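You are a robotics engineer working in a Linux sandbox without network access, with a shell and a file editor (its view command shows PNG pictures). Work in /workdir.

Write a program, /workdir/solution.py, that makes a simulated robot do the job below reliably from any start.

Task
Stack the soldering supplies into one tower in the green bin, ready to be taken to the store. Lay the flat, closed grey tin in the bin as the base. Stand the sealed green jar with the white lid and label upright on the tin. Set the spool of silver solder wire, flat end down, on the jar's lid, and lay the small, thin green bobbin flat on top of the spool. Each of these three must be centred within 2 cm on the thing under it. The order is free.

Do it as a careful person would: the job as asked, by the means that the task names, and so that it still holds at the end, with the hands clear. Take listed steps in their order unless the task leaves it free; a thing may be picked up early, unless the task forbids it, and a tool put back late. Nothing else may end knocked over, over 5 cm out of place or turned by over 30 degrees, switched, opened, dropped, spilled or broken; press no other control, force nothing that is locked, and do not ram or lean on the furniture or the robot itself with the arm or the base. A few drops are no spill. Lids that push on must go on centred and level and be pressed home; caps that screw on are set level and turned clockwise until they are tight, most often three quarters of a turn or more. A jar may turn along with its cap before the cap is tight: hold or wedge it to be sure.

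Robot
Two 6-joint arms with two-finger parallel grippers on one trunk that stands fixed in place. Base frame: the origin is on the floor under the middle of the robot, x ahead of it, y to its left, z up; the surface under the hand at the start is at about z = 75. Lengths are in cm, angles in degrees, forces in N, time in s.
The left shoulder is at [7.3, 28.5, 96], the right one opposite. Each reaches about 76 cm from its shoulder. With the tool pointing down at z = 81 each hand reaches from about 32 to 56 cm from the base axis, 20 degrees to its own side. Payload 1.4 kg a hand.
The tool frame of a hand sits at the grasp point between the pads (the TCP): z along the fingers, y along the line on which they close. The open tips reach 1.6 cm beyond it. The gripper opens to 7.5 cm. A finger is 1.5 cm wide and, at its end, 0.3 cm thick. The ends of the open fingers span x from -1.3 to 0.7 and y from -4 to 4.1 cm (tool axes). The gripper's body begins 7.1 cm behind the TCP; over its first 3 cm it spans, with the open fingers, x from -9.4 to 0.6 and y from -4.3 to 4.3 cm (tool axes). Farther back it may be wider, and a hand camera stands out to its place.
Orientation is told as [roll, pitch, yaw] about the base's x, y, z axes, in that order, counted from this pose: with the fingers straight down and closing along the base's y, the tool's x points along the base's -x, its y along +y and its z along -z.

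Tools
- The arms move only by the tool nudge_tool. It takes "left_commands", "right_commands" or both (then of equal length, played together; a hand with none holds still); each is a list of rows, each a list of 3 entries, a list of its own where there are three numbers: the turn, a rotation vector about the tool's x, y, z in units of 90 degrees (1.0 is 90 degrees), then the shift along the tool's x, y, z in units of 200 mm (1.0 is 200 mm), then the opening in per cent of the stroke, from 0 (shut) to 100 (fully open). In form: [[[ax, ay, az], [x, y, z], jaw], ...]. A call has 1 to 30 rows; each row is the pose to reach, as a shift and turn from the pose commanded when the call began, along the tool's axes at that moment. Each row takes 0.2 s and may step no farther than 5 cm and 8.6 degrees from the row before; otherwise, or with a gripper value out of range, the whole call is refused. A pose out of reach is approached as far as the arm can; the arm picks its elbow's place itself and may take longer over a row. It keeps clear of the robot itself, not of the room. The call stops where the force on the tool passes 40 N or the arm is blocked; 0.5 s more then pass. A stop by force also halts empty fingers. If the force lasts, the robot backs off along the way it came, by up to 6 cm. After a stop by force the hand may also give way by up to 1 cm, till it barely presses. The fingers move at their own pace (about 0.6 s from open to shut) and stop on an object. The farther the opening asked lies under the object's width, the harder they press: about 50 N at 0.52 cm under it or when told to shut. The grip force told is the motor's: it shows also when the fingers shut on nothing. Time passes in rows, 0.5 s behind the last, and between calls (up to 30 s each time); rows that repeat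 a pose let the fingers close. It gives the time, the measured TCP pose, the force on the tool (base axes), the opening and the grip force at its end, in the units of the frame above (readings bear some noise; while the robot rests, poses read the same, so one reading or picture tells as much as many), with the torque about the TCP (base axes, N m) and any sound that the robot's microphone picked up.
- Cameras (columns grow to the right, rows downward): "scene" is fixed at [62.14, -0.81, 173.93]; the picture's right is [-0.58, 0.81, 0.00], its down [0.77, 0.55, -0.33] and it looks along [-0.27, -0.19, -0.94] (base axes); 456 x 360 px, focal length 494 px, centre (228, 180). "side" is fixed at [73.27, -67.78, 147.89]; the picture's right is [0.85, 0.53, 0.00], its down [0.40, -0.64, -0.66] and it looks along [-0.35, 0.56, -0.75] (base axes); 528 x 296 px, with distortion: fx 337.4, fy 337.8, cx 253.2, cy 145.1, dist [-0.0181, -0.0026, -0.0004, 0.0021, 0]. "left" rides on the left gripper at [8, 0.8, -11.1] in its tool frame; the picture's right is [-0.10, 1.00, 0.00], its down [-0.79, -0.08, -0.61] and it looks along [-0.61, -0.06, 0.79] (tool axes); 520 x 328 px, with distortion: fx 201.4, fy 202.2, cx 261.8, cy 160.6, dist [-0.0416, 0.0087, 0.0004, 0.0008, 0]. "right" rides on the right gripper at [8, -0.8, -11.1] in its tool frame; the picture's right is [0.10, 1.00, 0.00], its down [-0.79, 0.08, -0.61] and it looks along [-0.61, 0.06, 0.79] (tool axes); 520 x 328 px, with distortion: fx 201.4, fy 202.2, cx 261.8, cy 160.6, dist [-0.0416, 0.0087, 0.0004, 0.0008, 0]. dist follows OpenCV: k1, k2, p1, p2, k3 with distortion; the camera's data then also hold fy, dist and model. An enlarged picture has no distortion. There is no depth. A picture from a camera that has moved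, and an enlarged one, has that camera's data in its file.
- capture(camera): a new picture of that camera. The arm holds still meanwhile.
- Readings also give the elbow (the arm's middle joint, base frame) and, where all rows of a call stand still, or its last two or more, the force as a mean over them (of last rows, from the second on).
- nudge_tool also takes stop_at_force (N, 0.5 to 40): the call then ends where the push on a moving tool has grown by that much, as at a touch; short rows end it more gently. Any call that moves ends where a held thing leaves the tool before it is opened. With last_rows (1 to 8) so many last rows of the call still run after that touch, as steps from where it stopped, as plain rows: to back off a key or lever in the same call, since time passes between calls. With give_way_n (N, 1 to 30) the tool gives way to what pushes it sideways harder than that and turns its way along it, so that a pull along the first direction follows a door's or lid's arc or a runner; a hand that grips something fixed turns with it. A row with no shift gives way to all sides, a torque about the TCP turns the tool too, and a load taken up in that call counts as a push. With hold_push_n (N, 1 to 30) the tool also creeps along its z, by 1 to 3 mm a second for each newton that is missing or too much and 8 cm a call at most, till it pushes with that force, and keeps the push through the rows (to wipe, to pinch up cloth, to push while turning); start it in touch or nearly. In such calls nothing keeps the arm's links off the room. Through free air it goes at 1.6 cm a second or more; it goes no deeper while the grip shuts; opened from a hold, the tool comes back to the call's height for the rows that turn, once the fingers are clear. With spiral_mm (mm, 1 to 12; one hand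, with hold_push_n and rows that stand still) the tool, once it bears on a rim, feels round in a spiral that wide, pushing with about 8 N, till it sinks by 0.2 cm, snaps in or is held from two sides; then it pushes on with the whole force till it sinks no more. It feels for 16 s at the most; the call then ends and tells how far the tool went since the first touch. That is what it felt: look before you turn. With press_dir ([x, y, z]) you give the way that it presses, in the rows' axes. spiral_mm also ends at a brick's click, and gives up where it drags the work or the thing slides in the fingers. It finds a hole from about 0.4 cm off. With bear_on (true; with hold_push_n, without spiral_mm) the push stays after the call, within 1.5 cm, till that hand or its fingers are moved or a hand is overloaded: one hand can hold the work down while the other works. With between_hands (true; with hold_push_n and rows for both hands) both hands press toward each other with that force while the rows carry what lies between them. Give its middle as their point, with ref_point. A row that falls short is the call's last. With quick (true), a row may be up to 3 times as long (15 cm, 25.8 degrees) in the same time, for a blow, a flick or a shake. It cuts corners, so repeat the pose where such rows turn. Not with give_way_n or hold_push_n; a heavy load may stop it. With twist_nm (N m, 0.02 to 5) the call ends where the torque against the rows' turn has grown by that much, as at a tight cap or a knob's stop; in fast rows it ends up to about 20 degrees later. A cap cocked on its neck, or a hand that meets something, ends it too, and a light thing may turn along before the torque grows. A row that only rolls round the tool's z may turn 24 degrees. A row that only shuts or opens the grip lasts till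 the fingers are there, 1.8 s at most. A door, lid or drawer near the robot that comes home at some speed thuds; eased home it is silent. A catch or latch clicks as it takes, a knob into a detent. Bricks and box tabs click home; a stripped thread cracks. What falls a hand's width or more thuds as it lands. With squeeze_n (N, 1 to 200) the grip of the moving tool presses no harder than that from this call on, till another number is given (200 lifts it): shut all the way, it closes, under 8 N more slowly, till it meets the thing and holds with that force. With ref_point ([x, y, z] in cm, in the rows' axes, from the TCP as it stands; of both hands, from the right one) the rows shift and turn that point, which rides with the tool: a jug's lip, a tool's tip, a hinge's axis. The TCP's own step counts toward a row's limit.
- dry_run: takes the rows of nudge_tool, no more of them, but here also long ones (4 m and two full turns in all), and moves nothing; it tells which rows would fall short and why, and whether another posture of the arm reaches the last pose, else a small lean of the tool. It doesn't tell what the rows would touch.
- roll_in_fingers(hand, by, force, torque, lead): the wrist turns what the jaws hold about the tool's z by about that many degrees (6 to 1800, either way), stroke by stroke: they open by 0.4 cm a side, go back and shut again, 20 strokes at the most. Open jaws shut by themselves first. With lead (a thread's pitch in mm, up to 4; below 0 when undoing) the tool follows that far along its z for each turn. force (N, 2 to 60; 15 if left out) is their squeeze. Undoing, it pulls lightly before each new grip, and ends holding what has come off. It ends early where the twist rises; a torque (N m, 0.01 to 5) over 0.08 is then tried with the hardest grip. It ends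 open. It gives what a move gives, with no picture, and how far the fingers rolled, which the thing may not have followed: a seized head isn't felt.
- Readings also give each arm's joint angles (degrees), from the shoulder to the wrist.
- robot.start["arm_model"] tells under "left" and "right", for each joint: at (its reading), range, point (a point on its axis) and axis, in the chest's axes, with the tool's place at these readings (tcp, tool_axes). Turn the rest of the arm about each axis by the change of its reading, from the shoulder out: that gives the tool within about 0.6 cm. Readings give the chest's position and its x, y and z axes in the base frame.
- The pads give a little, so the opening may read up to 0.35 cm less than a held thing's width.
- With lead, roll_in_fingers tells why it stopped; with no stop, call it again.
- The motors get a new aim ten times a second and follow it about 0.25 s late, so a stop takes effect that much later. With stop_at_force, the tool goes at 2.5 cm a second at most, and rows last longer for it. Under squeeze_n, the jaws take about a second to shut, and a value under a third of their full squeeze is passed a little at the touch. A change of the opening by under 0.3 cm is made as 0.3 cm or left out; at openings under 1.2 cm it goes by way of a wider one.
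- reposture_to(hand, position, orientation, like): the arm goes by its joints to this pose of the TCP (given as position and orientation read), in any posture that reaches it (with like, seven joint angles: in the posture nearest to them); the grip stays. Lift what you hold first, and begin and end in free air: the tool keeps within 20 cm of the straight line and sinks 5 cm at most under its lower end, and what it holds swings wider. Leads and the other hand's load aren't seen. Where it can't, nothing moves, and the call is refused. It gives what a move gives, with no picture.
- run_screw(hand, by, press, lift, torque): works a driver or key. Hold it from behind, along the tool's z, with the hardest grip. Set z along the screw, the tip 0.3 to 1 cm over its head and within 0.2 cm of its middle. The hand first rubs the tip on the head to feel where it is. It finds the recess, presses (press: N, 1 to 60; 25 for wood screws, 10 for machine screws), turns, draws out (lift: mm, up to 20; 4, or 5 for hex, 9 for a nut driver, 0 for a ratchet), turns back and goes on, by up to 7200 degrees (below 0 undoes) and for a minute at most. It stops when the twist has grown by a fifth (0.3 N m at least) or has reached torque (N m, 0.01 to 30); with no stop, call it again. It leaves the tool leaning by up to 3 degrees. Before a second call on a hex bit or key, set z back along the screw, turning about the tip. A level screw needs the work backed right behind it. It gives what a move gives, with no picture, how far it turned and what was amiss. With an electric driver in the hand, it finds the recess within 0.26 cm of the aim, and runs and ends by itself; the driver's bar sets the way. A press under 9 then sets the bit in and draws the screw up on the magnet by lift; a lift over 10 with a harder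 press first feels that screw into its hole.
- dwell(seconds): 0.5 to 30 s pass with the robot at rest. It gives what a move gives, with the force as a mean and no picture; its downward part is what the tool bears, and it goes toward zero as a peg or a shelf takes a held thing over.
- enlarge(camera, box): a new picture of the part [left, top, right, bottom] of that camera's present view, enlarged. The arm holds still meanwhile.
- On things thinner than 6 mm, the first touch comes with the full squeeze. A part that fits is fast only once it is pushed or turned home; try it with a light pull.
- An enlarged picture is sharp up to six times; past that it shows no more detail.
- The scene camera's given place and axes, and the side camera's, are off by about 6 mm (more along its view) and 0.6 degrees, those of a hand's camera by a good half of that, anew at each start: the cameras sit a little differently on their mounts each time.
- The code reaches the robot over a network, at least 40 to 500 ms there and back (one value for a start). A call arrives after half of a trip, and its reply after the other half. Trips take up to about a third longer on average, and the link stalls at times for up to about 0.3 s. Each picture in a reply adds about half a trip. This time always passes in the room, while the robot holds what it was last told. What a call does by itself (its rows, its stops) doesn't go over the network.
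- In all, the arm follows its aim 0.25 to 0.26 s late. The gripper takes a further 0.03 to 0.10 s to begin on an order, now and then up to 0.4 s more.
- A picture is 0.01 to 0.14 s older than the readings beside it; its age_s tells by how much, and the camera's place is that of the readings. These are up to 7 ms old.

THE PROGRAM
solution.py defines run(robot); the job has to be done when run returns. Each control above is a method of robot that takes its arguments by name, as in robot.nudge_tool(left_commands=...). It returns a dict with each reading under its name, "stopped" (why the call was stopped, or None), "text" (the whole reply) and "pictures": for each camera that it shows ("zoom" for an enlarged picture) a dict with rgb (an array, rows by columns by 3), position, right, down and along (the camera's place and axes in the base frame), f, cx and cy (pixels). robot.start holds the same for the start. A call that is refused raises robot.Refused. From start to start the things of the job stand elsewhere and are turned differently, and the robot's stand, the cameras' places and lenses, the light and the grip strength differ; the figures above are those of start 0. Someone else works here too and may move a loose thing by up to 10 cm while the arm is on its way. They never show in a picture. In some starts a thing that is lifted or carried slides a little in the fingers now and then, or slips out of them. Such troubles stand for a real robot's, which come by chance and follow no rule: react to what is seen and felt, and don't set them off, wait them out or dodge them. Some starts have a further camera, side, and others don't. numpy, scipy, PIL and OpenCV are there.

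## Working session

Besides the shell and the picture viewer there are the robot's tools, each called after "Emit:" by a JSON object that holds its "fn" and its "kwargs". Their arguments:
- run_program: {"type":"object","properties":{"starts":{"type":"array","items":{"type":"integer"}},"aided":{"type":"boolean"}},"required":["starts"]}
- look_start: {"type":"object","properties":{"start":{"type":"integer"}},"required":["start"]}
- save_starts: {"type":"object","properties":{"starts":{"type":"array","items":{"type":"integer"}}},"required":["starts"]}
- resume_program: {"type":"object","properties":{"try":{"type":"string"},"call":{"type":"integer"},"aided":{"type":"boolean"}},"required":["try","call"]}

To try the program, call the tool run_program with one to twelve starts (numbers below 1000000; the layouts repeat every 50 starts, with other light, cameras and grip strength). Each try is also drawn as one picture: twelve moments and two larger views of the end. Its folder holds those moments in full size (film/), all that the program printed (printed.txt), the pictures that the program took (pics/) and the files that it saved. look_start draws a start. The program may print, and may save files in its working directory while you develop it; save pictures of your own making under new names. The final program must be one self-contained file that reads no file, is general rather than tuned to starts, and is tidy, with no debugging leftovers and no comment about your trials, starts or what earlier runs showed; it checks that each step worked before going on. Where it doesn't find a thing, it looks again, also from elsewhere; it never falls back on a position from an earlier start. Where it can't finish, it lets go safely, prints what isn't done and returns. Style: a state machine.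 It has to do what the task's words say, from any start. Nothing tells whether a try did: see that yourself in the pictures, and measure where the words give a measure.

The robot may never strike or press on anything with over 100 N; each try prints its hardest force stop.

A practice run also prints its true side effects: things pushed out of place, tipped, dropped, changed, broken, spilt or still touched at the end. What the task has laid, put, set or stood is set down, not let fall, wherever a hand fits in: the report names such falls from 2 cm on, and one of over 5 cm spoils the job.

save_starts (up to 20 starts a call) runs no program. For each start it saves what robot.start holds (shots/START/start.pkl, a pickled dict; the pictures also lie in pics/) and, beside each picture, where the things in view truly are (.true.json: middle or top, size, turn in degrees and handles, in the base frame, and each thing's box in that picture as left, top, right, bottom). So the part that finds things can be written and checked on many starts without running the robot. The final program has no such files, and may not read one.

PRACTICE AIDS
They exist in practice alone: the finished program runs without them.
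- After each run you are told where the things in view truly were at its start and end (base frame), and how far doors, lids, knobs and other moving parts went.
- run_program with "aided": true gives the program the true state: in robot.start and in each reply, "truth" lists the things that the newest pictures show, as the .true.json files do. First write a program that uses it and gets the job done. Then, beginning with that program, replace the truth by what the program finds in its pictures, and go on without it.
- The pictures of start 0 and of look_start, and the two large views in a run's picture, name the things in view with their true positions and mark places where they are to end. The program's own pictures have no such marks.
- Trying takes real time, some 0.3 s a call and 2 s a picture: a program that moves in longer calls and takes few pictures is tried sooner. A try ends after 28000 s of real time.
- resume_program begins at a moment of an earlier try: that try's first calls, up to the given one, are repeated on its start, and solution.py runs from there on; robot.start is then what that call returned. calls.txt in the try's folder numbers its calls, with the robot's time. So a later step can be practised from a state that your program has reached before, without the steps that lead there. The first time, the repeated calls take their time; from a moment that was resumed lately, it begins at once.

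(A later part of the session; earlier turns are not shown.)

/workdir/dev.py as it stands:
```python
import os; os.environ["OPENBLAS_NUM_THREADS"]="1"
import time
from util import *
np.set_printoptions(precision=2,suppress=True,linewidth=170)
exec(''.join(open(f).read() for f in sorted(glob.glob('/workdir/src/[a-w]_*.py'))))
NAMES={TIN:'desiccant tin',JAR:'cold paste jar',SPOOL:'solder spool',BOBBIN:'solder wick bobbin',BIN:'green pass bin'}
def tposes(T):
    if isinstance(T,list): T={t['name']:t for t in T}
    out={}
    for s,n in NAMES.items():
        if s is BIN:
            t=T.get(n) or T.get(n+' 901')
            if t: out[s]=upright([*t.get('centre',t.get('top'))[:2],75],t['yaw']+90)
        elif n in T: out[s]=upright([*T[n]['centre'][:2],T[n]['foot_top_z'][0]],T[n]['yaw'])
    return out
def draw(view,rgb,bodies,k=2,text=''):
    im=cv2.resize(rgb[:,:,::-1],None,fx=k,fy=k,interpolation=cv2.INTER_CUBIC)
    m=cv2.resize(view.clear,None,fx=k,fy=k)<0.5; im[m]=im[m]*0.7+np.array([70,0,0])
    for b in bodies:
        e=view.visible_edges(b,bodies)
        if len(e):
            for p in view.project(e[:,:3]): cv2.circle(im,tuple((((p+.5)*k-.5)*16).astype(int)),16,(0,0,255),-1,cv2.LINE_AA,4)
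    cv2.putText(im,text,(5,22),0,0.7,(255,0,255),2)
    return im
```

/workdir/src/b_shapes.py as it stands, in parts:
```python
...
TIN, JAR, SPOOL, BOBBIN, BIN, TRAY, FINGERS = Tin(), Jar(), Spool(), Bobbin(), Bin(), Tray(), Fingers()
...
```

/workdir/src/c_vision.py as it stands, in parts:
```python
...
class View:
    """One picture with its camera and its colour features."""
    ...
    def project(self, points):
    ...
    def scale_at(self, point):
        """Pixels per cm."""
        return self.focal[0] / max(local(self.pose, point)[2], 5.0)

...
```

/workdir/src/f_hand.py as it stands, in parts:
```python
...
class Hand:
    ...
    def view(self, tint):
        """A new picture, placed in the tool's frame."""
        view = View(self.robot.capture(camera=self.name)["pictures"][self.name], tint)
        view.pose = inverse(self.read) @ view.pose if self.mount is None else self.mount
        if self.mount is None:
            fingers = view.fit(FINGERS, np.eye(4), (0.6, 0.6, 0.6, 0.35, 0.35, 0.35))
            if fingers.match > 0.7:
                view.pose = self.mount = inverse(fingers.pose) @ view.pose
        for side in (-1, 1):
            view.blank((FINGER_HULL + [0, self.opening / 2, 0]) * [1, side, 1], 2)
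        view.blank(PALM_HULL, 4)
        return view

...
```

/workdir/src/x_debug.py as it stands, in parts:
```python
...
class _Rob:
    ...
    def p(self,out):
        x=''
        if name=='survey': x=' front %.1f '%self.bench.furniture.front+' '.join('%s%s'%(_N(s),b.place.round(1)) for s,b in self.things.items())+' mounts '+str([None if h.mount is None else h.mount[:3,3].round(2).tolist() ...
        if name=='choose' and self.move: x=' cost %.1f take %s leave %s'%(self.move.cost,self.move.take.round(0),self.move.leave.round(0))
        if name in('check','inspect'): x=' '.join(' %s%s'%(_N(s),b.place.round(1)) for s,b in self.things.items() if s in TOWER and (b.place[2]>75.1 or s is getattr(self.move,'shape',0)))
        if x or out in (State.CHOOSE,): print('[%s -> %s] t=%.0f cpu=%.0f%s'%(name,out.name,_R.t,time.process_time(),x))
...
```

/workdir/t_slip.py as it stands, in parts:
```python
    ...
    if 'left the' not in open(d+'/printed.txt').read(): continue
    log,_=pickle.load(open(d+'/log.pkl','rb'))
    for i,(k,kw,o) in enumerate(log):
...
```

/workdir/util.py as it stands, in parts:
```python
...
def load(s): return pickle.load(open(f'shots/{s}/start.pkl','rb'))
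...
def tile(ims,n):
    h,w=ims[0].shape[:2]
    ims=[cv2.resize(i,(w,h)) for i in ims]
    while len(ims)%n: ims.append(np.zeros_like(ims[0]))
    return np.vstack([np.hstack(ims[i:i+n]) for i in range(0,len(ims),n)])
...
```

```bash
cd /workdir && for s in 70 73 76 77 79 82; do echo == $s; grep -E "^(LAY|TURN|RELAY|LAID|<run|Trouble|  File.*_lay)|jaws|down" runs/019_start$s/debug.txt | cut -c1-200 | sed -E 's/ +/ /g'; done; sed -n 8,50p runs/019_start70/debug.txt | cut -c1-200
```

```text
== 70
LAY 12.974117490787224 [ 41.28 -14.84 78.2 -82.08 52. 0. ] [ 35.28 20.29 78. -76.43 -38. 0. ]
 #19 jaws 0.0 -> 6.02 F36.4 z78.28
 #29 down [ 0.22 -0.16 -0.24] [0.1 0.9 0.8]
 #30 jaws 7.5 -> 7.50 F0.2 z78.13
TURN 1.873843712001242 [ 35.56 20.1 78.21 -76.38 15. 0. ] [36.37 35.99 78.21 1.53 15. 0. ]
 #41 jaws 0.0 -> 6.08 F37.0 z78.29
 #51 down [-0.25 -0.05 -0.09] [ 0. -0.5 -0.1]
 #52 jaws 7.5 -> 7.49 F0.0 z78.23
LAY 10.701971192707026 [ 32.38 -4.7 77.7 34.37 -38. 0. ] [ 39.02 -7.75 77.83 -57.3 52. 0. ]
 #63 jaws 0.0 -> 5.81 F36.1 z77.51
 #73 down [ 0.1 -0.1 -0.08] [-0.1 0.8 -0.1]
 #74 jaws 7.5 -> 7.50 F0.1 z77.33
TURN 0.9368713905964092 [ 39.14 -7.88 78.04 -57.42 15. 0. ] [ 35.68 0.27 78.04 -66.22 15. 0. ]
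 #85 jaws 0.0 -> 5.81 F35.9 z77.82
 #95 down [-0.11 0.27 0.01] [ 0.4 -0.8 -0.1]
 #96 jaws 7.5 -> 7.50 F0.0 z77.87
LAID 98 [('toppled jar', array([36.4 , 35.94, 75. ]), np.float64(0.9497243160520944)), ('toppled spool', array([35.66, 0.31, 75. ]), np.float64(113.40724907679333))]
== 73
LAY 10.057152507754651 [ 37.11 -4.21 78.2 114.89 -38. 0. ] [34.38 -0.21 78. 43.9 52. 0. ]
 #18 jaws 0.0 -> 6.12 F35.2 z78.16
 File "solution.py", line 2150, in _lay
<run_path>.Trouble: the right arm stopped in row 8 (right hand): the held thing left the tool; the commanded pose is now the measured one
LAY 11.064658014942943 [40.95 13.63 77.7 -9.79 52. 0. ] [ 30.34 16.29 77.83 -73.08 -38. 0. ]
 File "solution.py", line 2150, in _lay
<run_path>.Trouble: the jar has left the fingers
LAID 20 []
== 76
LAY 10.639589712441623 [ 37.55 15.17 78.2 -26.74 52. 0. ] [ 32.01 20.29 78. -73.06 -38. 0. ]
 #19 jaws 0.0 -> 6.12 F32.3 z78.16
 #29 down [ 0.11 -0.06 -0.16] [ 0. -0.2 0.1]
 #30 jaws 7.5 -> 7.50 F0.0 z78.32
TURN 1.6617316832325464 [31.93 19.87 78.21 17.33 15. 0. ] [ 33.24 -3.76 78.21 -54.24 15. 0. ]
 #41 jaws 0.0 -> 6.34 F32.8 z78.16
 #51 down [-0.01 -0.07 0.27] [-0.1 0.2 -0.2]
 #52 jaws 7.5 -> 7.50 F0.1 z78.41
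LAY 11.732187648960513 [ 37.61 31.85 77.7 -103.12 -38. 0. ] [ 35.69 12.18 77.83 -35.96 52. 0. ]
 #63 jaws 0.0 -> 5.83 F32.6 z77.71
 #73 down [-0.25 0.12 0.02] [-0.1 -1.2 -0.7]
 #74 jaws 7.5 -> 7.50 F0.0 z77.74
TURN 1.8997704633270067 [35.44 11.89 78.04 53.78 15. 0. ] [ 36.33 -27.79 78.04 -43.56 15. 0. ]
 #86 jaws 0.0 -> 3.98 F36.2 z77.49
 #96 down [-0.13 0.03 -0.09] [ 0.2 0. -0. ]
 #97 jaws 7.5 -> 7.48 F0.0 z77.37
LAID 99 [('toppled jar', array([33.07, -3.52, 75. ]), np.float64(-144.55548971481227)), ('toppled spool', array([ 36.42, -27.97, 75. ]), np.float64(46.77941560212101))]
== 77
LAY 10.697679814843704 [36.31 7.13 78.2 50.87 52. 0. ] [ 34.82 -0.21 78. 136.44 -38. 0. ]
 #18 jaws 0.0 -> 6.04 F36.9 z78.34
 #28 down [-0.13 -0.24 -0.31] [-0. -0.6 1.4]
 #29 jaws 7.5 -> 7.49 F0.0 z78.00
TURN 0.8091097594019587 [34.23 -0.54 78.21 46.71 15. 0. ] [35.62 3.95 78.21 8.97 15. 0. ]
LAY 11.383535938459922 [ 27.53 17.39 77.7 -75.44 52. 0. ] [ 30.33 20.28 77.83 -70.82 -38. 0. ]
 #43 jaws 0.0 -> 5.81 F36.4 z77.73
 #53 down [ 0.17 -0.06 0.03] [-0.2 0.2 0.3]
 #54 jaws 7.5 -> 7.49 F0.1 z78.32
TURN 3.0016933138807937 [ 30.73 19.65 78.04 109.68 30. 0. ] [ 46.8 -31.82 78.04 -35.96 30. 0. ]
 #66 jaws 0.0 -> 5.81 F37.8 z77.87
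 #77 down [-0.13 -0.02 0.15] [ 0.1 0.3 -0.5]
 #78 jaws 7.5 -> 7.49 F0.1 z78.00
LAID 80 [('toppled jar', array([33.4 , -1.52, 75. ]), np.float64(136.66460448967894)), ('toppled spool', array([ 46.91, -32.05, 75. ]), np.float64(144.11235058400555))]
== 79
LAY 10.81052623861411 [48.17 2.29 78.2 37.58 52. 0. ] [ 42.28 -4.24 78. 125.96 -38. 0. ]
 #18 jaws 0.0 -> 6.03 F34.1 z78.18
 #28 down [-0.16 0.16 -0.42] [ 0.4 -0.2 0.1]
 #29 jaws 7.5 -> 7.51 F0.1 z78.19
TURN 0.5075504814262435 [41.7 -4.03 78.21 36.89 15. 0. ] [39.35 -0.29 78.21 76.35 15. 0. ]
 #40 jaws 0.0 -> 6.29 F34.1 z78.32
 #50 down [-0.11 -0.03 -0.09] [ 0.2 -0.2 0.2]
 #51 jaws 7.5 -> 7.51 F0.0 z78.14
LAY 11.797800274363503 [49.4 19.32 77.7 16.75 52. 0. ] [ 42.01 20.29 77.83 -105.05 -38. 0. ]
 #63 jaws 0.0 -> 5.85 F33.8 z77.77
 #74 down [ 0.01 -0.25 -0.78] [0.2 1.5 0.2]
 #75 jaws 7.5 -> 7.51 F0.1 z78.07
TURN 1.69674563358596 [41.64 19.67 78.04 -3.19 15. 0. ] [42.38 15.75 78.04 55.66 15. 0. ]
 #86 jaws 0.0 -> 4.00 F33.4 z77.80
 #96 down [ 0.1 0.03 -0.02] [-0.2 0.2 -0.3]
 #97 jaws 7.5 -> 7.47 F0.1 z77.80
LAID 99 [('toppled jar', array([39.54, -0.05, 75. ]), np.float64(167.4646596535515)), ('toppled spool', array([42.67, 16.03, 75. ]), np.float64(-46.19133819435562))]
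== 82
LAY 11.295656177070333 [ 36.97 19.3 78.2 -33.64 52. 0. ] [ 35.03 16.29 78. -77.02 -38. 0. ]
 #19 jaws 0.0 -> 6.12 F36.3 z78.21
 #29 down [-0.04 0.06 -0.1 ] [-0.1 -0.1 0.2]
 #30 jaws 7.5 -> 7.50 F0.1 z78.42
TURN 1.905033036653359 [ 35.01 16.36 78.21 -77.56 30. 0. ] [ 40.12 -11.99 78.21 -2.5 30. 0. ]
 #41 jaws 0.0 -> 6.03 F36.4 z78.07
 #51 down [-0.11 0.01 0.05] [-0.2 -0.5 0.3]
 #52 jaws 7.5 -> 7.50 F0.1 z77.99
LAY 11.636867134813087 [ 29.11 38.63 77.7 67.17 -38. 0. ] [34.64 19.92 77.83 15.24 52. 0. ]
 #63 jaws 0.0 -> 5.84 F36.5 z77.59
 #73 down [ 0.09 0.07 -0.22] [0. 0.2 0.2]
 #74 jaws 7.5 -> 7.50 F0.1 z77.49
TURN 1.1352019694934725 [ 34.89 20.35 78.04 -62.8 15. 0. ] [ 35.32 16.19 78.04 -39.92 15. 0. ]
 #85 jaws 0.0 -> 3.98 F35.8 z77.86
 #95 down [-0.21 0.17 -0.01] [-0. -0.5 0.1]
 #96 jaws 7.5 -> 7.47 F0.2 z77.86
LAID 98 [('toppled jar', array([ 40.06, -13.15, 75. ]), np.float64(-11.497668749636375)), ('toppled spool', array([35.32, 16.19, 75. ]), np.float64(-130.0592694367394))]
  #8 r to(1) [ 38.3 -19.9  92.   17.3   8.    0. ] err [-0.1 -0.  -0. ] 0.6 lead [ 0.2  0.2 -0.1] [0.  0.  0.2]
  #9 look [-0.9  0.3  0.1] [ 1.2 -1.1 -0.1] bin m0.83 s0.7 e-0.6,+0.6 | tra m0.97 s0.5 | tin m0.93 s1.0 e-0.6,+0.6 | bob m0.97 s1.0 e-0.6,+0.5 | spo m0.91 s1.0 e-0.7,+0.4 | jar m0.82 s1.0 e-0.7,+0.4
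[survey -> CHOOSE] t=22 cpu=2 front 29.2 bin[ 59.4 -12.9  75. ] tra[54.4 22.6 75. ] tin[ 48.8 -34.8  75. ] bob[ 38.2 -23.4  75. ] spo[32.6 -4.5 75. ] jar[ 41.3 -15.1  75. ] mounts [[8.43, 0.94, -11.03
LAY 12.974117490787224 [ 41.28 -14.84  78.2  -82.08  52.     0.  ] [ 35.28  20.29  78.   -76.43 -38.     0.  ]
  #10 r to(1) [ 26. -50.  95. -35.   5.   0.] err [-0.1  0.1 -0.1] 0.5 lead [ 0.  -0.3  0. ] [ 0.2  0.1 -0.1]
  #11 l to(1) [ 40.7 -14.1  86.8 -82.1  52.    0. ] err [0.1 0.1 0. ] 0.2 lead [-0.3 -0.3 -0.5] [ 0.2  0.4 -0.8]
  #12 look [ 0.3  0.5 -0.2] [ 0.  -0.1  0. ] bin m0.97 s0.5 e-0.7,+0.5 | tin m0.75 s0.9 e-0.6,+0.6 | bob m0.59 s0.5 e-0.6,+0.4 | jar m0.80 s0.8 e-0.7,+0.4
  #13 l to(1) [ 41.3 -14.8  84.8 -82.1  52.    0. ] err [-0.1  0.2 -0.2] 0.3 lead [ 0.2 -0.4 -0.1] [ 0.  -0.3  0.2]
  #14 l to(1) [ 41.3 -14.8  83.5 -82.1  52.    0. ] err [ 0.  -0.   0.2] 0.2 lead [ 0.1 -0.4 -0.4] [-0.  -0.2  0.2]
  #15 look [-0.   0.  -0.1] [ 0. -0. -0.] bin m1.00 s0.5 e-0.6,+0.5 | tin m0.83 s0.5 e-0.5,+0.6 | bob? m0.66 s0.2 e-0.6,+0.4 | jar m0.70 s1.0 e-0.7,+0.3
  #16 l to(1) [ 41.2 -14.9  83.1 -82.1  52.    0. ] err [ 0.2 -0.1 -0. ] 0.2 lead [-0.1 -0.3 -0.3] [-0.   0.   0.2]
  #17 l to(1) [ 41.2 -14.9  78.8 -82.1  52.    0. ] err [ 0.3 -0.4  0.5] 0.6 lead [-0.3  0.1 -0.8] [0.5 0.4 0. ]
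  #18 l to(1) [ 41.2 -14.9  78.2 -82.1  52.    0. ] err [-0.1 -0.1  0.1] 0.3 lead [-0.3  0.1 -0.9] [ 0.7  0.4 -0.2]
  #19 jaws 0.0 -> 6.02 F36.4 z78.28
  #20 l to(1) [ 41.2 -14.9  81.3 -81.9  52.1   0.3] err [ 0.4 -0.2 -0.5] 0.5 lead [ 1.4 -2.2  5.7] [-6.8 -5.4 -1.1]
  #21 l to(2) [ 31.6  21.3  86.8 -76.4 -37.9   0. ] err [-0.2  0.1 -0.1] 0.2 lead [-0.4  1.3  1.7] [ 4.7  2.1 -1.1]
  #22 look [ 0.7 -0.3  0.1] [-1.6 -1.1  0.1] tra m0.94 s0.5 | HELD m0.89 tilt2 e-0.1,+1.0,-0.1 tt89
  #23 l to(1) [ 35.4  20.   81.3 -76.4 -37.9   0. ] err [ 0.1 -0.1 -0. ] 0.7 lead [0.  1.  1.7] [ 4.1  1.6 -1.3]
  #24 l to(1) [ 35.4  20.   79.8 -76.4 -37.9   0. ] err [ 0.  0. -0.] 0.4 lead [0.  1.  1.8] [ 3.9  1.2 -1.4]
  #25 look [0. 0. 0.] [-0. -0.  0.] tra m1.00 s0.2 | HELD m0.87 tilt0 e-0.2,+0.9,-0.1 tt91
  #26 l to(1) [ 35.5  20.   79.3 -76.4 -38.    0. ] err [0.1 0.  0. ] 0.2 lead [-0.1  1.   1.7] [ 3.8  1.1 -1.4]
  #27 l to(1) [ 35.5  20.   78.7 -76.4 -38.    0. ] err [ 0.2 -0.   0. ] 0.5 lead [-0.3  1.   1.7] [ 4.1  1.5 -1.4]
  #29 down [ 0.22 -0.16 -0.24] [0.1 0.9 0.8]
  #30 jaws 7.5 -> 7.50 F0.2 z78.13
  #31 l to(1) [ 35.7  19.8  84.3 -76.4 -37.2   0.9] err [ 0.1 -0.1 -0.1] 0.1 lead [ 0.2 -0.1  0.6] [-0.3 -0.9 -0.2]
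  #32 l to(1) [ 35.8  19.7  89.3 -76.4 -37.2   0.8] err [ 0.1  0.1 -0. ] 0.1 lead [ 0.2 -0.1  0.7] [-0.3 -0.8 -0.2]
TURN 1.873843712001242 [ 35.56  20.1   78.21 -76.38  15.     0.  ] [36.37 35.99 78.21  1.53 15.    0.  ]
  #33 l to(2) [ 34.6  20.5  86.9 -76.4  15.    0. ] err [-0.1  0.   0. ] 0.4 lead [0.1 0.  0.1] [-0.5 -0.3  0.2]
  #34 look [ 0.2  0.4 -0.2] [-1.   3.  -2.4] bin? m0.81 s0.2 e-0.6,+0.5 | tra m1.00 s0.5 | tin m0.59 s0.7 e-0.4,+0.7 | bob? m0.17 s1.0 e-0.6,+0.4 | spo? m0.20 s1.0 e-0.7,+0.4 | JAR m0.58 s1.0 e+0.2,+0
  #35 l to(1) [ 35.3  20.1  84.9 -76.7  15.    0. ] err [-0.2  0.1 -0.2] 0.4 lead [-0.2 -0.  -0.4] [0.3 0.5 0.2]
  #36 l to(1) [ 35.3  20.1  83.6 -76.7  15.    0. ] err [ 0.  -0.   0.1] 0.3 lead [-0.2  0.  -0.5] [0.1 0.3 0.4]
  #37 look [0.1 0.  0.1] [-0.   0.1  0. ] bin? m1.00 s0.1 e-0.6,+0.5 | tra m1.00 s0.4 | bob? m0.42 s1.0 e-0.6,+0.4 | spo? m0.15 s0.6 e-0.7,+0.4 | JAR m0.64 s1.0 e+0.2,+0.7
  #38 l to(1) [ 35.3  20.   83.2 -76.7  15.    0. ] err [ 0.1 -0.  -0.1] 0.3 lead [-0.2  0.  -0.4] [0.2 0.4 0.1]
  #39 l to(1) [ 35.3  20.   78.8 -76.7  15.    0. ] err [ 0.1 -0.  -0. ] 0.1 lead [-0.3  0.1 -0.3] [0.3 0.4 0. ]
  #40 l to(1) [ 35.3  20.   78.2 -76.7  15.    0. ] err [-0.1  0.   0.1] 0.1 lead [-0.2  0.1 -0.4] [ 0.3  0.5 -0. ]
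  #41 jaws 0.0 -> 6.08 F37.0 z78.29
  #42 l to(1) [ 35.3  20.   81.3 -76.6  15.1   0.2] err [ 0.1 -0.1 -0.1] 0.2 lead [ 1.3 -0.6  1.6] [-1.4 -3.1 -0.1]
  #43 l to(2) [35.4 35.9 87.   1.5 15.1  0. ] err [ 0.2  0.2 -0.1] 0.7 lead [1.4 0.3 1. ] [ 0.5 -2.6  0.6]
  #44 look [ 0.1 -0.1 -0.1] [ 0.8 -0.6  0.9] bin m0.94 s0.6 | tra m0.82 s0.6 | HELD m0.93 tilt1 e+1.7,+1.6,+0.1 tt88
  #45 l to(1) [36.4 36.  81.2  1.5 14.9  0. ] err [ 0.1  0.1 -0.1] 0.4 lead [0.6 0.1 0.4] [-0.1 -1.5 -0. ]
  #46 l to(1) [36.4 36.  79.7  1.5 14.9  0. ] err [ 0.  0. -0.] 0.2 lead [0.6 0.1 0.4] [ 0.1 -1.5  0.2]
  #47 look [ 0.1  0.  -0. ] [ 0.3 -0.1  0.2] bin m0.97 s0.5 | tra m0.85 s0.7 | HELD m0.95 tilt0 e+1.6,+1.4,-0.0 tt89
  #48 l to(1) [36.5 36.1 79.2  1.5 15.   0. ] err [-0.  -0.   0.1] 0.2 lead [0.6 0.1 0.4] [-0.  -1.4  0.2]
```

```bash
cd /workdir && cat > mk_top.py <<'EOF'
"""collects pictures with toppled things: (run, call, pic, view pose, clear, truth)"""
from dev import *
out=[]
for d in sorted(glob.glob('runs/019_*'))+['runs/018_start41','runs/018_start48']:
    log,obs=pickle.load(open(d+'/log.pkl','rb'))
    for n,pose,clear,B in obs:
        for k in (n,n-1):
            if log[k][0]!='capture': continue
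            (cam,pic),=log[k][2]['pictures'].items()
            if (pic['rgb'].shape[0]*pic['rgb'].shape[1]+7)//8==len(clear): break
        T={t['name']:t for t in log[k][2].get('truth') or []}
        lying=[s for s in (JAR,SPOOL) if NAMES[s] in T and T[NAMES[s]]['tilt']>60 and T[NAMES[s]]['centre'][2]<78.3]
        if lying: out.append((d[5:],k,cam,pic,pose,clear,B,T))
pickle.dump(out,open('top.pkl','wb'));print(len(out));print(out[0][-1][NAMES[JAR]])
for s in (JAR,SPOOL):
    ims=[]
    for r,k,cam,pic,pose,clear,B,T in out:
        t=T.get(NAMES[s])
        if t and t['tilt']>60 and t['centre'][2]<78.3:
            v=View(pic);v.pose=pose;c=np.array(t['centre'],float);p=v.project(c[None])[0];h=v.scale_at(c)*7
            M=np.array([[90/h,0,90-90/h*p[0]],[0,90/h,90-90/h*p[1]]]);im=cv2.warpAffine(pic['rgb'][:,:,::-1],M,(180,180),flags=cv2.INTER_CUBIC)
            cv2.putText(im,'%s/%d %s'%(r[9:],k,cam[:2]),(2,12),0,.4,(255,0,255),1);ims.append(im)
    print(len(ims));cv2.imwrite('pics/%s.png'%s.name,tile([ims[int(i)] for i in np.linspace(0,len(ims)-1,48)],8))
EOF
python3 mk_top.py
```

```text
139
{'name': 'cold paste jar', 'centre': [35.2, 19.0, 78.1], 'size': [6.2, 6.2, 6.0], 'yaw': 16.0, 'tilt': 90, 'foot_top_z': [73.9, 82.3]}
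139
60
```

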